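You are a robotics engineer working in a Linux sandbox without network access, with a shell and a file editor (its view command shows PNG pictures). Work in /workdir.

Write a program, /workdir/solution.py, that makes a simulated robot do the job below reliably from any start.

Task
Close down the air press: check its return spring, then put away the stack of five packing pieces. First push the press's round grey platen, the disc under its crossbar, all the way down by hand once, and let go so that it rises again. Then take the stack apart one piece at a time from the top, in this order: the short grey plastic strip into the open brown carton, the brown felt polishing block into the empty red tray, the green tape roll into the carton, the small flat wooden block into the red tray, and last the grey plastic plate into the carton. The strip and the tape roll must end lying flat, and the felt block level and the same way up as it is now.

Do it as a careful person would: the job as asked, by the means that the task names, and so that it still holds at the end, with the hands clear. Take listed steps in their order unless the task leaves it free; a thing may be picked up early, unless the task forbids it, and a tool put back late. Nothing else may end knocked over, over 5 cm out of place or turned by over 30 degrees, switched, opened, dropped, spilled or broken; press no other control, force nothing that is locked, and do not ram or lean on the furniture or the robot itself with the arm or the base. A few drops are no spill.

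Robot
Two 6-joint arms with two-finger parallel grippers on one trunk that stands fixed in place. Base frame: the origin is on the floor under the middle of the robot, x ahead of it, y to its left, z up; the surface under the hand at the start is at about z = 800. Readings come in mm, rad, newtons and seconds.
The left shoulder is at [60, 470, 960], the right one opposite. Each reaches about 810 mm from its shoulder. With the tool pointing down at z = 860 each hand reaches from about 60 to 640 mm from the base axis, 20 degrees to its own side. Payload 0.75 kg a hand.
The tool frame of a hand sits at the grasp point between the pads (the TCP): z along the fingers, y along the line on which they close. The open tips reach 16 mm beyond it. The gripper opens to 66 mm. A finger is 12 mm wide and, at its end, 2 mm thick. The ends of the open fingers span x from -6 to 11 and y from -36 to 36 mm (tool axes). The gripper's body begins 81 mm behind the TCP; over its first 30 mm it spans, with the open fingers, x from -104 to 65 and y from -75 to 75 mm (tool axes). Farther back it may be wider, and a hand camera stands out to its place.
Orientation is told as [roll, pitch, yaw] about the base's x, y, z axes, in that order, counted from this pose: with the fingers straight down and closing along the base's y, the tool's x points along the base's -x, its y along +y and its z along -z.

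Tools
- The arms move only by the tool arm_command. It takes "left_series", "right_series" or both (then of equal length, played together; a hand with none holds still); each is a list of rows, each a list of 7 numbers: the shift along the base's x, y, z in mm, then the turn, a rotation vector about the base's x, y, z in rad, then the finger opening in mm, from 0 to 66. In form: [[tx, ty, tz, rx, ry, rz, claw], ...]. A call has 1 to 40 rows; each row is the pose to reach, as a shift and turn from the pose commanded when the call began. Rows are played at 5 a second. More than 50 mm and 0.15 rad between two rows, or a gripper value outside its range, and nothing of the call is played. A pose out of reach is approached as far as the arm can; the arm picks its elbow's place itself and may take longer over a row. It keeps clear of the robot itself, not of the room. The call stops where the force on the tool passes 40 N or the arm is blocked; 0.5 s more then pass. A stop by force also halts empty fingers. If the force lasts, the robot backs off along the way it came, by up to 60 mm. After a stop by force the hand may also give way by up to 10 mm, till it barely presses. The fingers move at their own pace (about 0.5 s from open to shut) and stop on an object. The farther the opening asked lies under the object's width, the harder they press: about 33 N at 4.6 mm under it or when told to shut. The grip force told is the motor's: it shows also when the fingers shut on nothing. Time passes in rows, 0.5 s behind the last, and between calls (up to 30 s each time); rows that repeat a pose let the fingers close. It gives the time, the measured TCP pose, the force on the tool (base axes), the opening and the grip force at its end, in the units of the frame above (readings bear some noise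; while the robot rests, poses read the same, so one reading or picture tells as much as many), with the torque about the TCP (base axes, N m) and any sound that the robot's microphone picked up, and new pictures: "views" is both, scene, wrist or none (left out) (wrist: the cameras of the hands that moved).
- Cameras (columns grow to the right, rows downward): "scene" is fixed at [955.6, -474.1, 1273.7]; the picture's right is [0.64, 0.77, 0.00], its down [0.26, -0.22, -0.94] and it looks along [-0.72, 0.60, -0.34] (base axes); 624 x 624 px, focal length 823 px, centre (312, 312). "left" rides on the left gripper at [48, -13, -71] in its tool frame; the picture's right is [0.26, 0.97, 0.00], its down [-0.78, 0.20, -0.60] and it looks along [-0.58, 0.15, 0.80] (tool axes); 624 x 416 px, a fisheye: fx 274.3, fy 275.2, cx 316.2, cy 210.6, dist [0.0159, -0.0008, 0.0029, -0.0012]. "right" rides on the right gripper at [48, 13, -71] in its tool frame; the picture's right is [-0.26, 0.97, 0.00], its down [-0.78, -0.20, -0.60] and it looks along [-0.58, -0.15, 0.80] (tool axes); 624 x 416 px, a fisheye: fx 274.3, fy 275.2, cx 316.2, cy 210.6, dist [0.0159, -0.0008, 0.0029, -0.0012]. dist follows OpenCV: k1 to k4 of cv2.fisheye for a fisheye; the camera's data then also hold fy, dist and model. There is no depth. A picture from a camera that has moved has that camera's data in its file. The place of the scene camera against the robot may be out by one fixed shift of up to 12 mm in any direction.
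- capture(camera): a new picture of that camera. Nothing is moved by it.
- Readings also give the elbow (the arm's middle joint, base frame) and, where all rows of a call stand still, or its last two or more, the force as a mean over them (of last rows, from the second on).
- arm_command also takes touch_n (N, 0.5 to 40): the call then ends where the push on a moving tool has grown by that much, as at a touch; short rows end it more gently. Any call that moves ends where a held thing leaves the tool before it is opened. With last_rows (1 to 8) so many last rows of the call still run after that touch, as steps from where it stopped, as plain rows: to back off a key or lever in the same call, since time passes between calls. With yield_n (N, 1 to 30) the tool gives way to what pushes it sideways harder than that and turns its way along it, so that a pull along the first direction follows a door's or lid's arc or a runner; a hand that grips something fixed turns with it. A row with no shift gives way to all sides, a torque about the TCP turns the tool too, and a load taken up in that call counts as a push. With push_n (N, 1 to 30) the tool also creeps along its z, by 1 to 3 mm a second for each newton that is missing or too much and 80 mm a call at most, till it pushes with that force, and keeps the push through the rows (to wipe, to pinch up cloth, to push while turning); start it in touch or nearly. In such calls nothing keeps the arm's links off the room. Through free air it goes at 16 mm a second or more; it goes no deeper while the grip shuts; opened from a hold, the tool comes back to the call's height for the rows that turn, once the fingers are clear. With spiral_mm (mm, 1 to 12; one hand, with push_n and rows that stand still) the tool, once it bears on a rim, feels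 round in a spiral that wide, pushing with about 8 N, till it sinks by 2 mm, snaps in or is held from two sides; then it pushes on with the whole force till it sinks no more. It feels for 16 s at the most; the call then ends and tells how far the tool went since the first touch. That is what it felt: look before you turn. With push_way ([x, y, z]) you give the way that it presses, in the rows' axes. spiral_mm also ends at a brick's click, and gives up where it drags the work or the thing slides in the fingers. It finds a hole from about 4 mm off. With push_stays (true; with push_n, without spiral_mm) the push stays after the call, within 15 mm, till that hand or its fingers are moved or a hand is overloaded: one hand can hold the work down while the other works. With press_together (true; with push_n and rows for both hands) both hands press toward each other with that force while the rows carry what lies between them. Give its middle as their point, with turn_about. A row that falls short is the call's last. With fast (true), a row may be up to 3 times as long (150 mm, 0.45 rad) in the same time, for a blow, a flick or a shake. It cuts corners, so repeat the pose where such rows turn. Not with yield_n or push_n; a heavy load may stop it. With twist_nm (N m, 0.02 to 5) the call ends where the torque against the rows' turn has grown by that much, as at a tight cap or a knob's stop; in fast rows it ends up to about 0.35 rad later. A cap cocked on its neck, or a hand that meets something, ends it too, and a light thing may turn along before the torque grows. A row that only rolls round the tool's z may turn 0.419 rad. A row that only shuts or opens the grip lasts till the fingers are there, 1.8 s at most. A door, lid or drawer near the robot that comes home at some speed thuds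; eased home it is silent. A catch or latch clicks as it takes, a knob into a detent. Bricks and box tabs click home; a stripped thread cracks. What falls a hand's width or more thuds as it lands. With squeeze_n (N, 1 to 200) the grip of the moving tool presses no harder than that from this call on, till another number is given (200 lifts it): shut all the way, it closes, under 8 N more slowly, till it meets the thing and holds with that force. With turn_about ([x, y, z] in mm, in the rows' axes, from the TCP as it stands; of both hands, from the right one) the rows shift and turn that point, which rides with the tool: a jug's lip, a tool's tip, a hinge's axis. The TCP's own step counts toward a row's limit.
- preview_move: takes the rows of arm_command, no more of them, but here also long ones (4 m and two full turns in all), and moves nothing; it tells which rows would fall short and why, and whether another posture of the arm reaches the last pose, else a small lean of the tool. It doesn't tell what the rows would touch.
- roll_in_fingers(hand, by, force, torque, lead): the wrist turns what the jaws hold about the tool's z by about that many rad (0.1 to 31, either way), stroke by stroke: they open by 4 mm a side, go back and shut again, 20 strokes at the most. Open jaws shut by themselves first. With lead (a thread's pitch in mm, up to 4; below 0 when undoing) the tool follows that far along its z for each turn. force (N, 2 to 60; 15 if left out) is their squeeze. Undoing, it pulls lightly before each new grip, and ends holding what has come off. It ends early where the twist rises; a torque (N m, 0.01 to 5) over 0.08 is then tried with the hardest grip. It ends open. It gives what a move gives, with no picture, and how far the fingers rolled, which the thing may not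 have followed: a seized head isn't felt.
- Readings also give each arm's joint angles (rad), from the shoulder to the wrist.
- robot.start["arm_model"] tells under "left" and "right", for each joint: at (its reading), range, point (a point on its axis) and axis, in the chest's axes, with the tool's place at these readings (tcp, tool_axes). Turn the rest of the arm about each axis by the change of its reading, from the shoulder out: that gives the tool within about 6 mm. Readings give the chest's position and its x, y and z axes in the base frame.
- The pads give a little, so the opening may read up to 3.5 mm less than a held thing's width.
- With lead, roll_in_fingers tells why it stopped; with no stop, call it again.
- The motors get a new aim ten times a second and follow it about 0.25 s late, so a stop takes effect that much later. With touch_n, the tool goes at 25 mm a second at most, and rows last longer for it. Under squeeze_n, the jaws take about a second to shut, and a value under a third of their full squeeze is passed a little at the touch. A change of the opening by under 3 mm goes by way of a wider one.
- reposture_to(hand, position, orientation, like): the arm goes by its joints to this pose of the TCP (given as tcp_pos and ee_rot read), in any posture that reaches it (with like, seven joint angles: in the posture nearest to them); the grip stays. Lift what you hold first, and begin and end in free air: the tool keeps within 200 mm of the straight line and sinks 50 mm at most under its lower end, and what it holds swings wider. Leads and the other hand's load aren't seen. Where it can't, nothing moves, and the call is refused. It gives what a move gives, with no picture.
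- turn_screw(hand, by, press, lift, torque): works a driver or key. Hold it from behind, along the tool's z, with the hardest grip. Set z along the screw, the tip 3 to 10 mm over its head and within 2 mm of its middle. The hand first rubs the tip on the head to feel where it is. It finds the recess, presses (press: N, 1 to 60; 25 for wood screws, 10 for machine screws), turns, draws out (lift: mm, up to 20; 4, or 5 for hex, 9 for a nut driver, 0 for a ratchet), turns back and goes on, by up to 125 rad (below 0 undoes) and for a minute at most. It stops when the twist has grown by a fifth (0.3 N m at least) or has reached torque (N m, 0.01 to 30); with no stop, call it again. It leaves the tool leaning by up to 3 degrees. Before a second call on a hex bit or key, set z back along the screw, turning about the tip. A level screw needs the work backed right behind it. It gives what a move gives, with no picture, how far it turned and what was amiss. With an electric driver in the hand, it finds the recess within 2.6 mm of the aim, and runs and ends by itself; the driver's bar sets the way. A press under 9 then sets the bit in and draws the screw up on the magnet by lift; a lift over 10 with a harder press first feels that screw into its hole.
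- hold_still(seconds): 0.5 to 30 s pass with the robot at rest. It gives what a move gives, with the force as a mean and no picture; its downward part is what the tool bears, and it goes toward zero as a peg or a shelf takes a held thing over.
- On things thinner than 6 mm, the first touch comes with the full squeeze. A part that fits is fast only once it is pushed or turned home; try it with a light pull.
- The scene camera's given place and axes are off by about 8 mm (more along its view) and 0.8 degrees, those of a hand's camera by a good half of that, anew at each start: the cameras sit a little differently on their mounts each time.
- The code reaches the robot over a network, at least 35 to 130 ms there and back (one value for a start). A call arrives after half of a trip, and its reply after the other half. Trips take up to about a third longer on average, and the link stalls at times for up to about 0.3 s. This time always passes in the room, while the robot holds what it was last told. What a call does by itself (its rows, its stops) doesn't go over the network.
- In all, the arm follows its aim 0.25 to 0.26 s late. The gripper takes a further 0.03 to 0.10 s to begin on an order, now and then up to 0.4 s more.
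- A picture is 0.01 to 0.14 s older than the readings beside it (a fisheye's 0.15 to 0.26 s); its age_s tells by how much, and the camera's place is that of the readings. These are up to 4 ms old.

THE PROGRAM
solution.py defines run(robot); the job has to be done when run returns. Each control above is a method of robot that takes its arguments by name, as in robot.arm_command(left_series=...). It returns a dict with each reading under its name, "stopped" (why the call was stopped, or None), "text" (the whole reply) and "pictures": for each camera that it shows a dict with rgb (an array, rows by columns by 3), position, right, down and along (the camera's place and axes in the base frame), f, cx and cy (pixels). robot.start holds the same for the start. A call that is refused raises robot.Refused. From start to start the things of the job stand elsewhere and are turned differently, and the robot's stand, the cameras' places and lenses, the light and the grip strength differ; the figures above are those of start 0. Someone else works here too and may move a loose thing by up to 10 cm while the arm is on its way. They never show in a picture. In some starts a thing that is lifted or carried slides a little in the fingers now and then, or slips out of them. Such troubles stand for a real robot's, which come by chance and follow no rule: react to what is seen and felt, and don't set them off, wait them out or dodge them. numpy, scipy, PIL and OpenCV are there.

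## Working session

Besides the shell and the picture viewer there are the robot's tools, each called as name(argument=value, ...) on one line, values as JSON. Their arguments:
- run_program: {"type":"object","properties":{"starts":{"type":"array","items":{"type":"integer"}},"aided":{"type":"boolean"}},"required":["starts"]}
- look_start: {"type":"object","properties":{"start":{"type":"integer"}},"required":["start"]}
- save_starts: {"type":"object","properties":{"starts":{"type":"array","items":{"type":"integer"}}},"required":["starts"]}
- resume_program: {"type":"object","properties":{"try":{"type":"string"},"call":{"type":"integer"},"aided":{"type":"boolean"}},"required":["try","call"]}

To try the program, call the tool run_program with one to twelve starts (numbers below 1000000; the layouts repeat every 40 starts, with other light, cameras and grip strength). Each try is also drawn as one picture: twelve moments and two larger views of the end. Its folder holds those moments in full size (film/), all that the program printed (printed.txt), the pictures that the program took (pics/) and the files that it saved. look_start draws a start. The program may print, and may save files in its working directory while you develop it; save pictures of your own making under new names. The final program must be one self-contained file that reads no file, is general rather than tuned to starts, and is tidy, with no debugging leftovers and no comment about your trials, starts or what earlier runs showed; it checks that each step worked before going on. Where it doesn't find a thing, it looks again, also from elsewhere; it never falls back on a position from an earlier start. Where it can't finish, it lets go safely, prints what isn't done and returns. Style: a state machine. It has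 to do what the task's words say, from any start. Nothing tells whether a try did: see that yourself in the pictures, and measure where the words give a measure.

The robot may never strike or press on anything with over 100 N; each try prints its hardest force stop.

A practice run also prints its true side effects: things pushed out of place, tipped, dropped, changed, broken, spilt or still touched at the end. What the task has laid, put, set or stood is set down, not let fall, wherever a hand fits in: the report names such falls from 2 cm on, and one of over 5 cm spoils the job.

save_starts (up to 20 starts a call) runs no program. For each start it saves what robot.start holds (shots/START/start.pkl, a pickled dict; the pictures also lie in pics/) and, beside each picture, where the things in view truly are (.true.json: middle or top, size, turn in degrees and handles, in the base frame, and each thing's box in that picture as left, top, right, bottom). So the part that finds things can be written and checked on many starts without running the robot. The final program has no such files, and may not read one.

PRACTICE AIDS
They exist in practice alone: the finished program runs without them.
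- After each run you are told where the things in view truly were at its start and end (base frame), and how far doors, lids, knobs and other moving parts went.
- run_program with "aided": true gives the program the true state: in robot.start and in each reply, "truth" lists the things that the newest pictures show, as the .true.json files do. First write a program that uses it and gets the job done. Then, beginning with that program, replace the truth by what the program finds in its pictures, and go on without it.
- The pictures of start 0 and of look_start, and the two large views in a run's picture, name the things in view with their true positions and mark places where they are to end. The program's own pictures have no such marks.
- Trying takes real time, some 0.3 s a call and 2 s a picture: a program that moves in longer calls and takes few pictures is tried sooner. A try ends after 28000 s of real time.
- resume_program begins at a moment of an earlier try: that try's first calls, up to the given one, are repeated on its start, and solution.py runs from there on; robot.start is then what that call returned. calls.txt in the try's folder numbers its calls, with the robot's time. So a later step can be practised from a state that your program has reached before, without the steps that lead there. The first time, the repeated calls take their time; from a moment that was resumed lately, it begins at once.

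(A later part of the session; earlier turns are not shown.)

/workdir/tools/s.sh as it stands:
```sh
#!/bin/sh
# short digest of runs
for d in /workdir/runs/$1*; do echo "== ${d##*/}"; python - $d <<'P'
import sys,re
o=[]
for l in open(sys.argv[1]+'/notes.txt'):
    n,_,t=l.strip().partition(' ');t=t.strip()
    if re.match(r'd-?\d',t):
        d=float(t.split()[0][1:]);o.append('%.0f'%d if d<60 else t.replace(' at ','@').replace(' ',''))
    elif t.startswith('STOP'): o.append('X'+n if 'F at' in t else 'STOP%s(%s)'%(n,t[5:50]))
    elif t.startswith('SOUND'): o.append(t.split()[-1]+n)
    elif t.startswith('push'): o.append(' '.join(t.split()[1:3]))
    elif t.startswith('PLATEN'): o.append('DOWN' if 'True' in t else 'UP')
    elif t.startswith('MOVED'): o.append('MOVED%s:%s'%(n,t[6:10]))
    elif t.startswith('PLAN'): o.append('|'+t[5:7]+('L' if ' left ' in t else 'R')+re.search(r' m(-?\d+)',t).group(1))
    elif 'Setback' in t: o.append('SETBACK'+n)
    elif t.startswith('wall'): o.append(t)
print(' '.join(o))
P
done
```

run_program(starts=[240,241,242,243,244,245,248,249,252,259,260,268])

```text
start 240: the program ran to its end; ended at 433 s after 152 calls; force stops 2, the hardest at 40 N; side effects: none; picture: runs/064_start240/film.png
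truly, at the start (base frame, mm): press platen middle [651.0, -43.0, 946.0], slid to -0.0 (shut 0.0, open 70.0); short grey plastic strip middle [360.0, -30.0, 882.0], turned -90.0 degrees; coaster carton middle [411.0, 162.0, 822.0], turned 75.0 degrees; felt polishing block middle [360.0, -30.0, 858.0], turned -90.0 degrees; red parts tray middle [310.0, -171.0, 816.0], turned -10.0 degrees; insulating tape middle [360.0, -30.0, 832.0], turned -90.0 degrees; wooden packing piece middle [360.0, -30.0, 819.0], turned -90.0 degrees; grey plastic plate middle [360.0, -30.0, 807.0], turned -90.0 degrees; clamp pad middle [527.0, -134.0, 830.0], slid to -0.0 (shut 0.0, open 30.0)
truly, at the end (base frame, mm): press platen middle [651.0, -43.0, 946.0], slid to -0.0 (shut 0.0, open 70.0); short grey plastic strip middle [407.0, 139.0, 812.0], turned -170.0 degrees; coaster carton middle [411.0, 162.0, 822.0], turned 75.0 degrees; felt polishing block middle [282.0, -179.0, 820.0], turned -59.0 degrees; red parts tray middle [310.0, -171.0, 816.0], turned -10.0 degrees; insulating tape middle [399.0, 185.0, 813.0], turned 170.0 degrees; wooden packing piece middle [342.0, -162.0, 808.0], turned -61.0 degrees; grey plastic plate middle [404.0, 167.0, 830.0], turned 76.0 degrees; mill door middle [474.0, -773.0, 1110.0], turned to 0.0 degrees (shut 0.0, open 110.0); clear acrylic offcut middle [444.0, -404.0, 755.0], turned -108.0 degrees; long grey plastic bar middle [520.0, -481.0, 809.0], turned -90.0 degrees; pine blank middle [569.0, 362.0, 834.0], turned -89.0 degrees; cork scrap middle [607.0, -388.0, 879.0], turned -90.0 degrees; pine blank middle [571.0, 364.0, 822.0], turned -91.0 degrees; pine blank middle [570.0, 362.0, 810.0], turned -88.0 degrees
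truly, parts that move: press platen slides from 0 (shut) to 70 (open) mm: -0 at the start, -0 to 70 on the way, -0 at the end; clamp pad slides from 0 (shut) to 30 (open) mm: -0 at the start, -0 to -0 on the way, -0 at the end; fittings drawer slides from 0 (shut) to 340 (open) mm: 0 at the start, 0 to 0 on the way, 0 at the end; transfer pusher slides from 0 (shut) to 122 (open) mm: -0 at the start, -0 to -0 on the way, -0 at the end; mill door turns from 0 (shut) to 110 (open) degrees: 0 at the start, 0 to 0 on the way, 0 at the end; black vacuum lever turns from -25 (shut) to 25 (open) degrees: -25 at the start, -25 to -25 on the way, -25 at the end
152 The job is done.

start 241: the program ran to its end; ended at 402 s after 145 calls; force stops 0; side effects: none; picture: runs/064_start241/film.png
truly, at the start (base frame, mm): press platen middle [651.0, -93.0, 946.0], slid to -0.0 (shut 0.0, open 70.0); short grey plastic strip middle [360.0, -80.0, 882.0], turned -90.0 degrees; coaster carton middle [348.0, 107.0, 822.0], turned -8.0 degrees; felt polishing block middle [360.0, -80.0, 858.0], turned -90.0 degrees; red parts tray middle [295.0, -250.0, 816.0], turned -178.0 degrees; insulating tape middle [360.0, -80.0, 832.0], turned -90.0 degrees; wooden packing piece middle [360.0, -80.0, 819.0], turned -90.0 degrees; grey plastic plate middle [360.0, -80.0, 807.0], turned -90.0 degrees; clamp pad middle [527.0, -184.0, 830.0], slid to -0.0 (shut 0.0, open 30.0); pine blank middle [572.0, 197.0, 834.0], turned -88.0 degrees; pine blank middle [571.0, 197.0, 822.0], turned -88.0 degrees; blue parts box middle [570.0, 255.0, 822.0], turned -90.0 degrees; pine blank middle [569.0, 312.0, 834.0], turned -89.0 degrees
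truly, at the end (base frame, mm): press platen middle [651.0, -93.0, 946.0], slid to -0.0 (shut 0.0, open 70.0); short grey plastic strip middle [369.0, 99.0, 812.0], turned -119.0 degrees; coaster carton middle [348.0, 107.0, 822.0], turned -8.0 degrees; felt polishing block middle [320.0, -235.0, 820.0], turned -47.0 degrees; red parts tray middle [295.0, -250.0, 816.0], turned -179.0 degrees; insulating tape middle [333.0, 127.0, 813.0], turned 114.0 degrees; wooden packing piece middle [269.0, -267.0, 808.0], turned 132.0 degrees; grey plastic plate middle [347.0, 114.0, 830.0], turned -1.0 degrees; clear acrylic offcut middle [444.0, -454.0, 755.0], turned -108.0 degrees; long grey plastic bar middle [520.0, -531.0, 809.0], turned -90.0 degrees; cork scrap middle [607.0, -437.0, 879.0], turned -90.0 degrees; mill door middle [474.0, -823.0, 1110.0], turned to 0.0 degrees (shut 0.0, open 110.0); green cork tray middle [565.0, 465.0, 809.0], turned -90.0 degrees; pine blank middle [569.0, 312.0, 834.0], turned -89.0 degrees; cork scrap middle [627.0, -439.0, 879.0], turned -90.0 degrees; pine blank middle [570.0, 314.0, 822.0], turned -90.0 degrees
truly, parts that move: press platen slides from 0 (shut) to 70 (open) mm: -0 at the start, -0 to 70 on the way, -0 at the end; clamp pad slides from 0 (shut) to 30 (open) mm: -0 at the start, -0 to -0 on the way, -0 at the end; fittings drawer slides from 0 (shut) to 340 (open) mm: 0 at the start, 0 to 0 on the way, 0 at the end; transfer pusher slides from 0 (shut) to 122 (open) mm: -0 at the start, -0 to -0 on the way, -0 at the end; mill door turns from 0 (shut) to 110 (open) degrees: 0 at the start, 0 to 0 on the way, 0 at the end
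145 The job is done.

start 242: the program ran to its end; ended at 380 s after 147 calls; force stops 1, the hardest at 40 N; side effects: none; picture: runs/064_start242/film.png
truly, at the start (base frame, mm): press platen middle [701.0, -143.0, 946.0], slid to -0.0 (shut 0.0, open 70.0); short grey plastic strip middle [410.0, -130.0, 882.0], turned -90.0 degrees; coaster carton middle [448.0, 25.0, 822.0], turned -31.0 degrees; felt polishing block middle [410.0, -130.0, 858.0], turned -90.0 degrees; red parts tray middle [387.0, -280.0, 816.0], turned 0.0 degrees; insulating tape middle [410.0, -130.0, 832.0], turned -90.0 degrees; wooden packing piece middle [410.0, -130.0, 819.0], turned -90.0 degrees; grey plastic plate middle [410.0, -130.0, 807.0], turned -90.0 degrees; clamp pad middle [577.0, -234.0, 830.0], slid to -0.0 (shut 0.0, open 30.0); pine blank middle [622.0, 147.0, 834.0], turned -88.0 degrees; black suction head middle [703.0, -395.0, 885.0], turned -90.0 degrees
truly, at the end (base frame, mm): press platen middle [701.0, -143.0, 946.0], slid to -0.0 (shut 0.0, open 70.0); short grey plastic strip middle [464.0, 8.0, 812.0], turned -147.0 degrees; coaster carton middle [447.0, 27.0, 822.0], turned -31.0 degrees; felt polishing block middle [411.0, -265.0, 820.0], turned -48.0 degrees; red parts tray middle [384.0, -277.0, 816.0], turned 0.0 degrees; insulating tape middle [441.0, 57.0, 813.0], turned 34.0 degrees; wooden packing piece middle [358.0, -293.0, 808.0], turned -49.0 degrees; grey plastic plate middle [445.0, 33.0, 830.0], turned -122.0 degrees; clear acrylic offcut middle [494.0, -504.0, 755.0], turned -108.0 degrees
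truly, parts that move: press platen slides from 0 (shut) to 70 (open) mm: -0 at the start, -0 to 70 on the way, -0 at the end; clamp pad slides from 0 (shut) to 30 (open) mm: -0 at the start, -0 to -0 on the way, -0 at the end; fittings drawer slides from 0 (shut) to 340 (open) mm: 0 at the start, 0 to 0 on the way, 0 at the end; transfer pusher slides from 0 (shut) to 122 (open) mm: -0 at the start, -0 to -0 on the way, -0 at the end; packing drawer slides from 0 (shut) to 340 (open) mm: 0 at the start, 0 to 0 on the way, 0 at the end
147 The job is done.

start 243: the program ran to its end; ended at 460 s after 166 calls; force stops 0; side effects: none; picture: runs/064_start243/film.png
truly, at the start (base frame, mm): press platen middle [701.0, -93.0, 946.0], slid to -0.0 (shut 0.0, open 70.0); short grey plastic strip middle [410.0, -80.0, 882.0], turned -90.0 degrees; coaster carton middle [466.0, 76.0, 822.0], turned -171.0 degrees; felt polishing block middle [410.0, -80.0, 858.0], turned -90.0 degrees; red parts tray middle [349.0, -269.0, 816.0], turned 163.0 degrees; insulating tape middle [410.0, -80.0, 832.0], turned -90.0 degrees; wooden packing piece middle [410.0, -80.0, 819.0], turned -90.0 degrees; grey plastic plate middle [410.0, -80.0, 807.0], turned -90.0 degrees; clamp pad middle [577.0, -184.0, 830.0], slid to -0.0 (shut 0.0, open 30.0)
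truly, at the end (base frame, mm): press platen middle [701.0, -93.0, 946.0], slid to -0.0 (shut 0.0, open 70.0); short grey plastic strip middle [472.0, 54.0, 812.0], turned -6.0 degrees; coaster carton middle [466.0, 76.0, 822.0], turned -171.0 degrees; felt polishing block middle [377.0, -265.0, 820.0], turned 116.0 degrees; red parts tray middle [350.0, -273.0, 816.0], turned 164.0 degrees; insulating tape middle [484.0, 98.0, 813.0], turned 16.0 degrees; wooden packing piece middle [318.0, -276.0, 808.0], turned 114.0 degrees; grey plastic plate middle [478.0, 76.0, 830.0], turned -68.0 degrees; clear acrylic offcut middle [494.0, -454.0, 755.0], turned -108.0 degrees; long grey plastic bar middle [570.0, -531.0, 809.0], turned -90.0 degrees
truly, parts that move: press platen slides from 0 (shut) to 70 (open) mm: -0 at the start, -0 to 70 on the way, -0 at the end; clamp pad slides from 0 (shut) to 30 (open) mm: -0 at the start, -0 to -0 on the way, -0 at the end; fittings drawer slides from 0 (shut) to 340 (open) mm: 0 at the start, 0 to 0 on the way, 0 at the end; transfer pusher slides from 0 (shut) to 122 (open) mm: -0 at the start, -0 to -0 on the way, -0 at the end; packing drawer slides from 0 (shut) to 340 (open) mm: 0 at the start, 0 to 0 on the way, 0 at the end; black vacuum lever turns from -25 (shut) to 25 (open) degrees: -25 at the start, -25 to -25 on the way, -25 at the end
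166 The job is done.

start 244: the program ran to its end; ended at 399 s after 144 calls; force stops 0; side effects: none; picture: runs/064_start244/film.png
truly, at the start (base frame, mm): press platen middle [651.0, -193.0, 946.0], slid to -0.0 (shut 0.0, open 70.0); short grey plastic strip middle [360.0, -180.0, 882.0], turned -90.0 degrees; coaster carton middle [370.0, 14.0, 822.0], turned -82.0 degrees; felt polishing block middle [360.0, -180.0, 858.0], turned -90.0 degrees; red parts tray middle [302.0, -361.0, 816.0], turned -154.0 degrees; insulating tape middle [360.0, -180.0, 832.0], turned -90.0 degrees; wooden packing piece middle [360.0, -180.0, 819.0], turned -90.0 degrees; grey plastic plate middle [360.0, -180.0, 807.0], turned -90.0 degrees; grooved pine coaster middle [555.0, 505.0, 806.0], turned -82.0 degrees; clamp pad middle [527.0, -284.0, 830.0], slid to -0.0 (shut 0.0, open 30.0); cork pad middle [565.0, 365.0, 811.0], turned -90.0 degrees; cork pad middle [566.0, 366.0, 805.0], turned -88.0 degrees; green cork tray middle [565.0, 365.0, 809.0], turned -90.0 degrees; grooved pine coaster middle [550.0, 640.0, 806.0], turned -96.0 degrees; black suction head middle [653.0, -445.0, 885.0], turned -90.0 degrees; clear acrylic offcut middle [444.0, -554.0, 755.0], turned -108.0 degrees
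truly, at the end (base frame, mm): press platen middle [651.0, -193.0, 946.0], slid to -0.0 (shut 0.0, open 70.0); short grey plastic strip middle [352.0, 7.0, 812.0], turned 126.0 degrees; coaster carton middle [370.0, 14.0, 822.0], turned -82.0 degrees; felt polishing block middle [273.0, -359.0, 820.0], turned -106.0 degrees; red parts tray middle [302.0, -361.0, 816.0], turned -154.0 degrees; insulating tape middle [390.0, 28.0, 813.0], turned -176.0 degrees; wooden packing piece middle [332.0, -363.0, 808.0], turned 75.0 degrees; grey plastic plate middle [376.0, 18.0, 830.0], turned -83.0 degrees; clear acrylic offcut middle [444.0, -554.0, 755.0], turned -108.0 degrees; clamp pad middle [527.0, -284.0, 830.0], slid to -0.0 (shut 0.0, open 30.0); cork pad middle [565.0, 365.0, 811.0], turned -90.0 degrees; long grey plastic bar middle [520.0, -631.0, 809.0], turned -90.0 degrees; green cork tray middle [565.0, 365.0, 809.0], turned -90.0 degrees
truly, parts that move: press platen slides from 0 (shut) to 70 (open) mm: -0 at the start, -0 to 70 on the way, -0 at the end; clamp pad slides from 0 (shut) to 30 (open) mm: -0 at the start, -0 to -0 on the way, -0 at the end; transfer pusher slides from 0 (shut) to 122 (open) mm: -0 at the start, -0 to -0 on the way, -0 at the end; fittings drawer slides from 0 (shut) to 340 (open) mm: 0 at the start, 0 to 0 on the way, 0 at the end; tools drawer slides from 0 (shut) to 340 (open) mm: 0 at the start, 0 to 0 on the way, 0 at the end
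144 The job is done.

start 245: the program ran to its end; ended at 509 s after 195 calls; force stops 13, the hardest at 52 N; side effects: none; picture: runs/064_start245/film.png
truly, at the start (base frame, mm): press platen middle [651.0, -43.0, 946.0], slid to -0.0 (shut 0.0, open 70.0); short grey plastic strip middle [360.0, -30.0, 882.0], turned -90.0 degrees; coaster carton middle [414.0, 131.0, 822.0], turned 77.0 degrees; felt polishing block middle [360.0, -30.0, 858.0], turned -90.0 degrees; red parts tray middle [335.0, -177.0, 816.0], turned -179.0 degrees; insulating tape middle [360.0, -30.0, 832.0], turned -90.0 degrees; wooden packing piece middle [360.0, -30.0, 819.0], turned -90.0 degrees; grey plastic plate middle [360.0, -30.0, 807.0], turned -90.0 degrees; clamp pad middle [527.0, -134.0, 830.0], slid to -0.0 (shut 0.0, open 30.0); pine blank middle [572.0, 247.0, 834.0], turned -88.0 degrees; pine blank middle [571.0, 247.0, 822.0], turned -88.0 degrees
truly, at the end (base frame, mm): press platen middle [651.0, -43.0, 946.0], slid to -0.0 (shut 0.0, open 70.0); short grey plastic strip middle [415.0, 152.0, 812.0], turned 8.0 degrees; coaster carton middle [414.0, 131.0, 822.0], turned 77.0 degrees; felt polishing block middle [311.0, -191.0, 820.0], turned -51.0 degrees; red parts tray middle [335.0, -177.0, 816.0], turned -179.0 degrees; insulating tape middle [428.0, 107.0, 813.0], turned -131.0 degrees; wooden packing piece middle [362.0, -160.0, 808.0], turned -48.0 degrees; grey plastic plate middle [424.0, 124.0, 830.0], turned 76.0 degrees; clear acrylic offcut middle [444.0, -404.0, 755.0], turned -108.0 degrees; mill door middle [474.0, -773.0, 1110.0], turned to 0.0 degrees (shut 0.0, open 110.0); long grey plastic bar middle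 [520.0, -481.0, 809.0], turned -90.0 degrees; pine blank middle [569.0, 362.0, 834.0], turned -89.0 degrees; cork pad middle [565.0, 515.0, 811.0], turned -90.0 degrees; pine blank middle [570.0, 364.0, 822.0], turned -90.0 degrees; green cork tray middle [565.0, 515.0, 809.0], turned -90.0 degrees
truly, parts that move: press platen slides from 0 (shut) to 70 (open) mm: -0 at the start, -0 to 70 on the way, -0 at the end; clamp pad slides from 0 (shut) to 30 (open) mm: -0 at the start, -0 to -0 on the way, -0 at the end; fittings drawer slides from 0 (shut) to 340 (open) mm: 0 at the start, 0 to 0 on the way, 0 at the end; transfer pusher slides from 0 (shut) to 122 (open) mm: -0 at the start, -0 to -0 on the way, -0 at the end; mill door turns from 0 (shut) to 110 (open) degrees: 0 at the start, 0 to 0 on the way, 0 at the end; black vacuum lever turns from -25 (shut) to 25 (open) degrees: -25 at the start, -25 to -25 on the way, -25 at the end
195 The job is done.

start 248: the program ran to its end; ended at 422 s after 149 calls; force stops 0; side effects: none; picture: runs/064_start248/film.png
truly, at the start (base frame, mm): press platen middle [651.0, -93.0, 946.0], slid to -0.0 (shut 0.0, open 70.0); short grey plastic strip middle [360.0, -80.0, 882.0], turned -90.0 degrees; coaster carton middle [405.0, 84.0, 822.0], turned 6.0 degrees; felt polishing block middle [360.0, -80.0, 858.0], turned -90.0 degrees; red parts tray middle [324.0, -254.0, 816.0], turned -157.0 degrees; insulating tape middle [360.0, -80.0, 832.0], turned -90.0 degrees; wooden packing piece middle [360.0, -80.0, 819.0], turned -90.0 degrees; grey plastic plate middle [360.0, -80.0, 807.0], turned -90.0 degrees; clamp pad middle [527.0, -184.0, 830.0], slid to -0.0 (shut 0.0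, open 30.0); black suction head middle [653.0, -345.0, 885.0], turned -90.0 degrees; grooved pine coaster middle [669.0, -214.0, 864.0], turned -90.0 degrees; cork scrap middle [627.0, -439.0, 879.0], turned -90.0 degrees; pine blank middle [572.0, 197.0, 834.0], turned -88.0 degrees; transfer pusher middle [681.0, -319.0, 873.0], slid to -0.0 (shut 0.0, open 122.0); clear acrylic offcut middle [444.0, -454.0, 755.0], turned -108.0 degrees; pine blank middle [571.0, 197.0, 822.0], turned -88.0 degrees
truly, at the end (base frame, mm): press platen middle [651.0, -93.0, 946.0], slid to -0.0 (shut 0.0, open 70.0); short grey plastic strip middle [413.0, 58.0, 812.0], turned -10.0 degrees; coaster carton middle [406.0, 79.0, 822.0], turned 6.0 degrees; felt polishing block middle [308.0, -273.0, 820.0], turned -27.0 degrees; red parts tray middle [324.0, -254.0, 816.0], turned -157.0 degrees; insulating tape middle [421.0, 102.0, 813.0], turned 28.0 degrees; wooden packing piece middle [343.0, -225.0, 808.0], turned -25.0 degrees; grey plastic plate middle [414.0, 83.0, 830.0], turned -84.0 degrees; clear acrylic offcut middle [444.0, -454.0, 755.0], turned -108.0 degrees; long grey plastic bar middle [520.0, -531.0, 809.0], turned -90.0 degrees; mill door middle [474.0, -823.0, 1110.0], turned to 0.0 degrees (shut 0.0, open 110.0); cork scrap middle [627.0, -439.0, 879.0], turned -90.0 degrees; pine blank middle [569.0, 312.0, 834.0], turned -89.0 degrees; pine blank middle [570.0, 314.0, 822.0], turned -90.0 degrees
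truly, parts that move: press platen slides from 0 (shut) to 70 (open) mm: -0 at the start, -0 to 70 on the way, -0 at the end; clamp pad slides from 0 (shut) to 30 (open) mm: -0 at the start, -0 to -0 on the way, -0 at the end; transfer pusher slides from 0 (shut) to 122 (open) mm: -0 at the start, -0 to -0 on the way, -0 at the end; fittings drawer slides from 0 (shut) to 340 (open) mm: 0 at the start, 0 to 0 on the way, 0 at the end; mill door turns from 0 (shut) to 110 (open) degrees: 0 at the start, 0 to 0 on the way, 0 at the end
149 The job is done.

start 249: the program ran to its end; ended at 403 s after 150 calls; force stops 0; side effects: none; picture: runs/064_start249/film.png
truly, at the start (base frame, mm): press platen middle [651.0, -143.0, 946.0], slid to -0.0 (shut 0.0, open 70.0); short grey plastic strip middle [360.0, -130.0, 882.0], turned -90.0 degrees; coaster carton middle [349.0, 16.0, 822.0], turned -85.0 degrees; felt polishing block middle [360.0, -130.0, 858.0], turned -90.0 degrees; red parts tray middle [328.0, -265.0, 816.0], turned -174.0 degrees; insulating tape middle [360.0, -130.0, 832.0], turned -90.0 degrees; wooden packing piece middle [360.0, -130.0, 819.0], turned -90.0 degrees; grey plastic plate middle [360.0, -130.0, 807.0], turned -90.0 degrees; clamp pad middle [527.0, -234.0, 830.0], slid to -0.0 (shut 0.0, open 30.0); pine blank middle [572.0, 147.0, 834.0], turned -88.0 degrees; pine blank middle [571.0, 147.0, 822.0], turned -88.0 degrees; blue parts box middle [570.0, 205.0, 822.0], turned -90.0 degrees; pine blank middle [569.0, 262.0, 834.0], turned -89.0 degrees
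truly, at the end (base frame, mm): press platen middle [651.0, -143.0, 946.0], slid to -0.0 (shut 0.0, open 70.0); short grey plastic strip middle [329.0, 8.0, 812.0], turned -55.0 degrees; coaster carton middle [350.0, 17.0, 822.0], turned -85.0 degrees; felt polishing block middle [357.0, -275.0, 820.0], turned 55.0 degrees; red parts tray middle [329.0, -264.0, 816.0], turned -174.0 degrees; insulating tape middle [367.0, 37.0, 813.0], turned -152.0 degrees; wooden packing piece middle [298.0, -257.0, 808.0], turned -124.0 degrees; grey plastic plate middle [351.0, 23.0, 830.0], turned -172.0 degrees; clear acrylic offcut middle [444.0, -504.0, 755.0], turned -108.0 degrees; long grey plastic bar middle [520.0, -581.0, 809.0], turned -90.0 degrees; cork pad middle [565.0, 416.0, 805.0], turned -88.0 degrees; green cork tray middle [565.0, 415.0, 809.0], turned -90.0 degrees; grooved pine coaster middle [555.0, 555.0, 806.0], turned -82.0 degrees; cork scrap middle [627.0, -489.0, 879.0], turned -90.0 degrees; clamp pad middle [527.0, -234.0, 830.0], slid to -0.0 (shut 0.0, open 30.0)
truly, parts that move: press platen slides from 0 (shut) to 70 (open) mm: -0 at the start, -0 to 70 on the way, -0 at the end; clamp pad slides from 0 (shut) to 30 (open) mm: -0 at the start, -0 to -0 on the way, -0 at the end; tools drawer slides from 0 (shut) to 340 (open) mm: 0 at the start, 0 to 0 on the way, 0 at the end; fittings drawer slides from 0 (shut) to 340 (open) mm: 0 at the start, 0 to 0 on the way, 0 at the end; transfer pusher slides from 0 (shut) to 122 (open) mm: -0 at the start, -0 to -0 on the way, -0 at the end
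150 The job is done.

start 252: the program ran to its end; ended at 427 s after 156 calls; force stops 2, the hardest at 40 N; side effects: none; picture: runs/064_start252/film.png
truly, at the start (base frame, mm): press platen middle [701.0, -93.0, 946.0], slid to -0.0 (shut 0.0, open 70.0); short grey plastic strip middle [410.0, -80.0, 882.0], turned -90.0 degrees; coaster carton middle [431.0, 130.0, 822.0], turned 83.0 degrees; felt polishing block middle [410.0, -80.0, 858.0], turned -90.0 degrees; red parts tray middle [378.0, -245.0, 816.0], turned -113.0 degrees; insulating tape middle [410.0, -80.0, 832.0], turned -90.0 degrees; wooden packing piece middle [410.0, -80.0, 819.0], turned -90.0 degrees; grey plastic plate middle [410.0, -80.0, 807.0], turned -90.0 degrees; clamp pad middle [577.0, -184.0, 830.0], slid to -0.0 (shut 0.0, open 30.0)
truly, at the end (base frame, mm): press platen middle [701.0, -93.0, 946.0], slid to -0.0 (shut 0.0, open 70.0); short grey plastic strip middle [409.0, 128.0, 812.0], turned -112.0 degrees; coaster carton middle [431.0, 130.0, 822.0], turned 83.0 degrees; felt polishing block middle [383.0, -274.0, 820.0], turned -162.0 degrees; red parts tray middle [378.0, -245.0, 816.0], turned -113.0 degrees; insulating tape middle [452.0, 105.0, 813.0], turned -76.0 degrees; wooden packing piece middle [375.0, -214.0, 808.0], turned -164.0 degrees; grey plastic plate middle [432.0, 121.0, 830.0], turned -20.0 degrees; clear acrylic offcut middle [494.0, -454.0, 755.0], turned -108.0 degrees; long grey plastic bar middle [570.0, -531.0, 809.0], turned -90.0 degrees
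truly, parts that move: press platen slides from 0 (shut) to 70 (open) mm: -0 at the start, -0 to 70 on the way, -0 at the end; clamp pad slides from 0 (shut) to 30 (open) mm: -0 at the start, -0 to -0 on the way, -0 at the end; fittings drawer slides from 0 (shut) to 340 (open) mm: 0 at the start, 0 to 0 on the way, 0 at the end; transfer pusher slides from 0 (shut) to 122 (open) mm: -0 at the start, -0 to -0 on the way, -0 at the end; black vacuum lever turns from -25 (shut) to 25 (open) degrees: -25 at the start, -25 to -25 on the way, -25 at the end
156 The job is done.

start 259: the program ran to its end; ended at 412 s after 180 calls; force stops 7, the hardest at 40 N; side effects: none; picture: runs/064_start259/film.png
truly, at the start (base frame, mm): press platen middle [751.0, -193.0, 946.0], slid to -0.0 (shut 0.0, open 70.0); short grey plastic strip middle [460.0, -180.0, 882.0], turned -90.0 degrees; coaster carton middle [496.0, -3.0, 822.0], turned -35.0 degrees; felt polishing block middle [460.0, -180.0, 858.0], turned -90.0 degrees; red parts tray middle [377.0, -316.0, 816.0], turned -168.0 degrees; insulating tape middle [460.0, -180.0, 832.0], turned -90.0 degrees; wooden packing piece middle [460.0, -180.0, 819.0], turned -90.0 degrees; grey plastic plate middle [460.0, -180.0, 807.0], turned -90.0 degrees; clamp pad middle [627.0, -284.0, 830.0], slid to -0.0 (shut 0.0, open 30.0)
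truly, at the end (base frame, mm): press platen middle [751.0, -193.0, 946.0], slid to -0.0 (shut 0.0, open 70.0); short grey plastic strip middle [512.0, 3.0, 812.0], turned -149.0 degrees; coaster carton middle [497.0, 17.0, 822.0], turned -33.0 degrees; felt polishing block middle [361.0, -333.0, 820.0], turned 141.0 degrees; red parts tray middle [377.0, -316.0, 816.0], turned -168.0 degrees; insulating tape middle [459.0, -180.0, 832.0], turned -100.0 degrees; wooden packing piece middle [461.0, -181.0, 819.0], turned -90.0 degrees; grey plastic plate middle [460.0, -180.0, 807.0], turned -90.0 degrees
truly, parts that move: press platen slides from 0 (shut) to 70 (open) mm: -0 at the start, -0 to 66.8 on the way, -0 at the end; clamp pad slides from 0 (shut) to 30 (open) mm: -0 at the start, -0 to -0 on the way, -0 at the end; fittings drawer slides from 0 (shut) to 340 (open) mm: 0 at the start, 0 to 0 on the way, 0 at the end; tools drawer slides from 0 (shut) to 340 (open) mm: 0 at the start, 0 to 0 on the way, 0 at the end; transfer pusher slides from 0 (shut) to 122 (open) mm: -0 at the start, -0 to -0 on the way, -0 at the end; packing drawer slides from 0 (shut) to 340 (open) mm: 0 at the start, 0 to 0 on the way, 0 at the end
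180 Not done: the tape roll is not laid in the carton; the wooden block is not laid in the red tray; the plate is

start 260: the program ran to its end; ended at 377 s after 142 calls; force stops 0; side effects: none; picture: runs/064_start260/film.png
truly, at the start (base frame, mm): press platen middle [651.0, -93.0, 946.0], slid to -0.0 (shut 0.0, open 70.0); short grey plastic strip middle [360.0, -80.0, 882.0], turned -90.0 degrees; coaster carton middle [420.0, 44.0, 822.0], turned -80.0 degrees; felt polishing block middle [360.0, -80.0, 858.0], turned -90.0 degrees; red parts tray middle [320.0, -218.0, 816.0], turned -86.0 degrees; insulating tape middle [360.0, -80.0, 832.0], turned -90.0 degrees; wooden packing piece middle [360.0, -80.0, 819.0], turned -90.0 degrees; grey plastic plate middle [360.0, -80.0, 807.0], turned -90.0 degrees; clamp pad middle [527.0, -184.0, 830.0], slid to -0.0 (shut 0.0, open 30.0); pine blank middle [572.0, 197.0, 834.0], turned -88.0 degrees; pine blank middle [571.0, 197.0, 822.0], turned -88.0 degrees; black suction head middle [653.0, -345.0, 885.0], turned -90.0 degrees; grooved pine coaster middle [669.0, -214.0, 864.0], turned -90.0 degrees; blue parts box middle [570.0, 255.0, 822.0], turned -90.0 degrees
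truly, at the end (base frame, mm): press platen middle [651.0, -93.0, 946.0], slid to -0.0 (shut 0.0, open 70.0); short grey plastic strip middle [442.0, 44.0, 812.0], turned -106.0 degrees; coaster carton middle [420.0, 45.0, 822.0], turned -80.0 degrees; felt polishing block middle [330.0, -192.0, 820.0], turned -33.0 degrees; red parts tray middle [320.0, -218.0, 816.0], turned -86.0 degrees; insulating tape middle [398.0, 59.0, 813.0], turned -26.0 degrees; wooden packing piece middle [310.0, -248.0, 808.0], turned 147.0 degrees; grey plastic plate middle [418.0, 53.0, 830.0], turned 17.0 degrees; clear acrylic offcut middle [444.0, -454.0, 755.0], turned -108.0 degrees; long grey plastic bar middle [520.0, -531.0, 809.0], turned -90.0 degrees; green cork tray middle [565.0, 465.0, 809.0], turned -90.0 degrees; mill door middle [474.0, -823.0, 1110.0], turned to 0.0 degrees (shut 0.0, open 110.0); cork scrap middle [627.0, -439.0, 879.0], turned -90.0 degrees; pine blank middle [569.0, 312.0, 834.0], turned -89.0 degrees; pine blank middle [570.0, 314.0, 822.0], turned -90.0 degrees
truly, parts that move: press platen slides from 0 (shut) to 70 (open) mm: -0 at the start, -0 to 70 on the way, -0 at the end; clamp pad slides from 0 (shut) to 30 (open) mm: -0 at the start, -0 to -0 on the way, -0 at the end; fittings drawer slides from 0 (shut) to 340 (open) mm: 0 at the start, 0 to 0 on the way, 0 at the end; transfer pusher slides from 0 (shut) to 122 (open) mm: -0 at the start, -0 to -0 on the way, -0 at the end; mill door turns from 0 (shut) to 110 (open) degrees: 0 at the start, 0 to 0 on the way, 0 at the end
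142 The job is done.

start 268: the program ran to its end; ended at 419 s after 159 calls; force stops 2, the hardest at 40 N; side effects: none; picture: runs/064_start268/film.png
truly, at the start (base frame, mm): press platen middle [701.0, -93.0, 946.0], slid to -0.0 (shut 0.0, open 70.0); short grey plastic strip middle [410.0, -80.0, 882.0], turned -90.0 degrees; coaster carton middle [437.0, 65.0, 822.0], turned -52.0 degrees; felt polishing block middle [410.0, -80.0, 858.0], turned -90.0 degrees; red parts tray middle [373.0, -236.0, 816.0], turned -80.0 degrees; insulating tape middle [410.0, -80.0, 832.0], turned -90.0 degrees; wooden packing piece middle [410.0, -80.0, 819.0], turned -90.0 degrees; grey plastic plate middle [410.0, -80.0, 807.0], turned -90.0 degrees; clamp pad middle [577.0, -184.0, 830.0], slid to -0.0 (shut 0.0, open 30.0); fittings drawer middle [406.0, -7.0, 675.0], slid to 0.0 (shut 0.0, open 340.0)
truly, at the end (base frame, mm): press platen middle [701.0, -93.0, 946.0], slid to -0.0 (shut 0.0, open 70.0); short grey plastic strip middle [453.0, 49.0, 812.0], turned -157.0 degrees; coaster carton middle [437.0, 65.0, 822.0], turned -52.0 degrees; felt polishing block middle [383.0, -209.0, 820.0], turned -32.0 degrees; red parts tray middle [374.0, -237.0, 816.0], turned -80.0 degrees; insulating tape middle [441.0, 94.0, 813.0], turned -77.0 degrees; wooden packing piece middle [363.0, -267.0, 808.0], turned 150.0 degrees; grey plastic plate middle [438.0, 70.0, 830.0], turned -141.0 degrees; clear acrylic offcut middle [494.0, -454.0, 755.0], turned -108.0 degrees
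truly, parts that move: press platen slides from 0 (shut) to 70 (open) mm: -0 at the start, -0 to 66.9 on the way, -0 at the end; clamp pad slides from 0 (shut) to 30 (open) mm: -0 at the start, -0 to -0 on the way, -0 at the end; fittings drawer slides from 0 (shut) to 340 (open) mm: 0 at the start, 0 to 0 on the way, 0 at the end; transfer pusher slides from 0 (shut) to 122 (open) mm: -0 at the start, -0 to -0 on the way, -0 at the end; packing drawer slides from 0 (shut) to 340 (open) mm: 0 at the start, 0 to 0 on the way, 0 at the end
159 The job is done.
```

```bash
cd /workdir && sh tools/s.sh 064
```

```text
== 064_start240
left 8.0 -5 29 X31 24 X33 24 49 51 thud37 d66.0@5,24F-6,33 -13 -50 UP |stL4 |feR8 |taL5 |woR9 |plL6 wall robot 773 all 1094 cpu 97
== 064_start241
right 3.6 -1 28 28 50 50 thud34 d70.9@-9,25F-9,31 -11 -43 UP |stR3 |feR8 |taL5 |woR9 |plL5 wall robot 680 all 1002 cpu 96
== 064_start242
right 2.8 -1 32 33 X32 46 thud34 d69.0@-6,27F3,28 -15 -47 UP |stR4 |feR8 |taR1 |woR9 |plR4 wall robot 685 all 1011 cpu 95
== 064_start243
right -0.2 -2 26 24 50 49 thud35 d69.8@-16,-24F-9,26 -7 -34 UP STOP39(stopped in row 7 (right hand): the arm was bl) |stL2 |feR8 |taL2 |woR9 |plL4 wall robot 788 all 1106 cpu 96
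== 064_start244
right 9.3 -2 21 21 50 49 thud35 d68.1@-1,21F12,32 -12 -45 UP |stR4 |feR8 |taR4 |woR9 |plR6 wall robot 723 all 1031 cpu 92
== 064_start245
left 7.0 -5 27 30 56 60 X34 thud34 51 X36 50 X38 52 X40 39 d65.1@0,26F-2,30 d66.0@0,25F-10,20 d66.2@1,26F-4,34 d66.8@-1,25F-12,19 d66.1@0,26F-4,35 d65.8@-1,24F-16,19 X48 52 X50 45 X52 50 X54 53 X56 50 X58 51 d66.9@-0,28F-13,38 X61 49 X63 47 X65 49 d65.9@1,27F-7,36 d67.0@-1,25F-6,16 d66.3@-0,26F-5,35 d65.3@-0,25F-1,15 d66.0@-0,28F2,32 -16 -49 UP |stL4 |feR8 |taL4 |woR8 |plL4 MOVED183:plat wall robot 841 all 1177 cpu 100
== 064_start248
right 3.4 -3 26 26 55 54 thud35 d69.2@-8,26F-3,31 -13 -46 UP |stL3 |feR8 |taL3 |woR8 |plL5 wall robot 698 all 1018 cpu 97
== 064_start249
right 6.0 -4 26 24 54 54 thud35 d67.4@4,22F-4,30 -13 -48 UP |stR4 |feR8 |taR6 |woR9 |plR6 wall robot 692 all 1019 cpu 97
== 064_start252
right 0.5 -3 24 21 X33 19 39 39 thud37 d68.4@-19,-26F-13,31 X38 -6 -38 UP |stL2 |feR8 |taL2 |woR9 |plL3 wall robot 702 all 1031 cpu 97
== 064_start259
right 0.5 -2 30 X32 21 45 45 X36 X37 X38 3 26 24 X42 23 X44 38 X46 32 thud48 d66.1@-10,29F-17,30 -23 -10 UP |stR4 |feR8 |taR0 MOVED119:cart MOVED140:cart MOVED152:cart wall robot 767 all 1078 cpu 87
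== 064_start260
right 3.5 -1 30 31 59 58 thud34 d69.8@-8,26F-22,26 -6 -38 UP |stR4 |feR8 |taR4 |woR9 |plL5 wall robot 644 all 969 cpu 99
== 064_start268
right -0.5 -2 27 25 53 X34 40 X36 32 thud38 d66.7@-18,-25F-8,28 -13 -44 UP |stR3 |feR8 |taL1 |woR9 |plR3 wall robot 714 all 1036 cpu 97
```

```bash
cd /workdir && awk '$1>=50' runs/064_start259/notes.txt | grep -v locate | cut -c1-190 | head -70; awk '$1>=183' runs/064_start245/notes.txt | cut -c1-190; N=4 python tmp/l1.py 064_start243 36 42
```

```text
50  d-9.5 at -4,39 F36,-9
51 PLATEN down False
52 PLAN strip right w18 m4.2 [ 462.  -185.7  895.9] y90 t26
54  look ca:136/137 st:320/333 fe:204/211 ta:59/67 pr:193/330
57  look ca:127/128 st:423/467 fe:290/338 ta:166/167 pr:243/343
60  grasp w17.0 miss [1.7 1.4 0.4]
62  look ca:62/67 st:379/382 fe:269/388 ta:124/125 pr:249/349 [-0.6 -1.9  0.1  0.8 -0.3 -0.2]
64  look ca:455/469 st:356/386 pr:290/341 [-0.5 -1.9 -0.2  1.1 -0.5 -0.3]
70  look ca:318/413 st:277/280 pr:171/224 [-0.3 -2.2  0.6  1.5 -1.2 -0.8]
74  look ca:511/523 st:307/308 pr:267/303
74  laid [512.6 -20.  811.9] y-151 t2 cont [497.9  -5.4 822.4] y145 t0 off [ 0.5  0.7  1.3 -0.2 -1.6 -0.5] gaps [8.9 6.8] t217
74 PLAN felt block right w40 m8.6 [ 461.6 -179.   866.4] y89 t0
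76  look ca:301/302 st:91/91 fe:475/500 ta:132/148 pl:127/144 pr:239/304
78  look ca:309/313 st:93/93 fe:551/584 ta:120/127 pl:140/169 pr:225/263
80  grasp w39.2 miss [ 0.   0.  -3.6]
82  look ca:231/232 st:81/84 fe:649/763 ta:135/136 pl:151/181 pr:197/250 [-0.2  0.1 -1.1  0.4  2.4 -0. ]
84  look re:453/456 fe:716/762 pl:111/128 [-0.1 -0.1 -1.4  0.7  2.2  0.2]
89  look re:522/540 fe:686/754 [-0.1 -0.1 -1.4  0.5  1.9  0.1]
93  look re:577/577 fe:444/469 ta:92/95 pl:130/132
93  laid [ 362.4 -337.9  820.7] y140 t4 cont [ 377.7 -320.   816. ] y12 t0 off [ 5.4  1.5  2.2  0.7  3.6 -0.4] gaps [11.4 10.4] t257
93 PLAN tape roll right w12 m0.3 [ 458.4 -210.9  840.6] y-30 t34
95  look re:241/273 fe:182/302 ta:291/294 pl:173/284
97  look re:272/305 fe:234/384 ta:360/360 pl:165/236
104  grasp w15.7 miss [1.2 0.1 3.6]
106  look re:313/337 fe:278/405 ta:374/374 pl:171/203 [-4.8 -2.  -3.7 -0.   0.5 -0. ]
109  look ca:666/692 st:62/72 ta:372/372 [-4.6 -2.  -3.7 -0.1 -0.7 -0.1]
111  look ca:577/614 ta:356/356 [-4.6 -2.  -3.8 -0.1 -1.2 -0.1]
116  look ca:748/764 st:131/147 ta:374/374 [-4.6 -2.2 -3.7 -0.3  0.5 -0.2]
119 MOVED carton [500.8  -3.9 822.4] y145 t0
119  look ca:571/623 ta:356/356 [-4.7 -2.1 -3.4 -0.6 -0.  -0.4]
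124  look ca:441/631 st:119/141 ta:356/356 [-4.7 -2.1 -3.3 -0.9  0.8 -0.6]
127  look ca:626/655 st!18/60 ta:355/355 [-4.7 -2.  -3.1 -0.8  0.3 -0.5]
137  look ca:745/766 st:130/148 ta:353/356 [-4.6 -2.1 -3.  -0.8  1.1 -0.5]
140 MOVED carton [504.3   2.  822.4] y146 t0
140  look ca:652/674 ta:356/356 [-4.6 -2.1 -3.  -0.7  1.1 -0.5]
142  look ca:502/547 ta:356/356 [-4.6 -2.  -2.9 -1.1  1.3 -0.7]
149  look ca:764/803 st:131/148 ta:356/356 [-4.5 -2.1 -2.8 -1.   2.  -0.7]
152 MOVED carton [503.6   3.6 822.4] y146 t0
152  look ca:584/628 ta:356/356 [-4.6 -2.  -2.8 -1.1  2.2 -0.8]
157  look ca:642/764 st:147/172 ta:356/356 [-4.5 -2.  -2.6 -1.1  2.7 -0.8]
160  look ca:655/685 st:65/71 ta:356/356 [-4.6 -2.  -2.6 -1.1  3.  -0.8]
173  look ca:652/702 st:160/198 ta:356/356 [-4.5 -2.  -2.4 -1.1  3.9 -0.7]
180 PRINT Not done: the tape roll is not laid in the carton; the wooden block is not laid in the red tray; the plate is not laid in the carton.
180 wall robot 767 all 1078 cpu 87
183 MOVED plate [ 4.9  0.3 25.3] y0 t162
183  look ca:396/399 ta:62/112 pl:502/588 [ 3.2  0.6 12.9 -0.   0.8 -0.1]
190  look ca:534/534 ta!43/101 pl:517/562 [ 3.1  0.7 13.  -0.1  0.7 -0.1]
194  look ca:492/493 st:90/93 ta:23/73 pl:358/388
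194  laid [434.8 119.9 830.2] y-104 t0 cont [424.8 126.9 822.5] y167 t0 off [-0.2  0.1 -4.2  0.1 -0.5 -0.3] gaps [ 8.2 10.1] t502
195 PRINT The job is done.
195 wall robot 841 all 1177 cpu 100
36  /14 tip [ -8. -21.] -9 F [ 1.  2. -9.] lat-51 q 1.01 0.54 M [-0.  0. -3.] 6:1-1 6:1-0 8:1-4 8:3-1
37  /5 tip [-11. -22.] -35 F [  5.   3. -10.] lat-51 q 0.95 0.59 M [1. 1. 2.] 6:1-0 8:1-3 10:3-0 10:1-4
38  /2 tip [-10. -23.] -35 F [  7.   3. -10.] lat-51 q 0.95 0.59 M [0. 2. 2.] 7:1-0 9:1-3 10:1-4 11:3-0
39 7  /11 tip [-24. -18.] -71 F [-11.   2.   2.] lat-51 q 0.83 0.70 M [-2. -5. -4.] 14:1-4 16:0-4 20:0-9 26:4-3
40  /9 tip [-46.   7.] -130 F [24. -1. -9.] lat-65 q 0.65 0.84 M [-1.  9.  6.] 25:1-4 30:0-0 30:0-1 30:0-2
41  /40 tip [-379.  178.] -155 F [17.  0. -7.] lat-305 q 0.06 1.09 M [ 2.  1. -4.] 30:0-0 30:0-1 30:0-2 30:0-3
42  /21 tip [-557.   36.] -144 F [13.  1. -5.] lat36 q -0.54 1.71 M [-4.  5.  3.] 30:0-0 30:0-1 30:0-2 30:0-3
```

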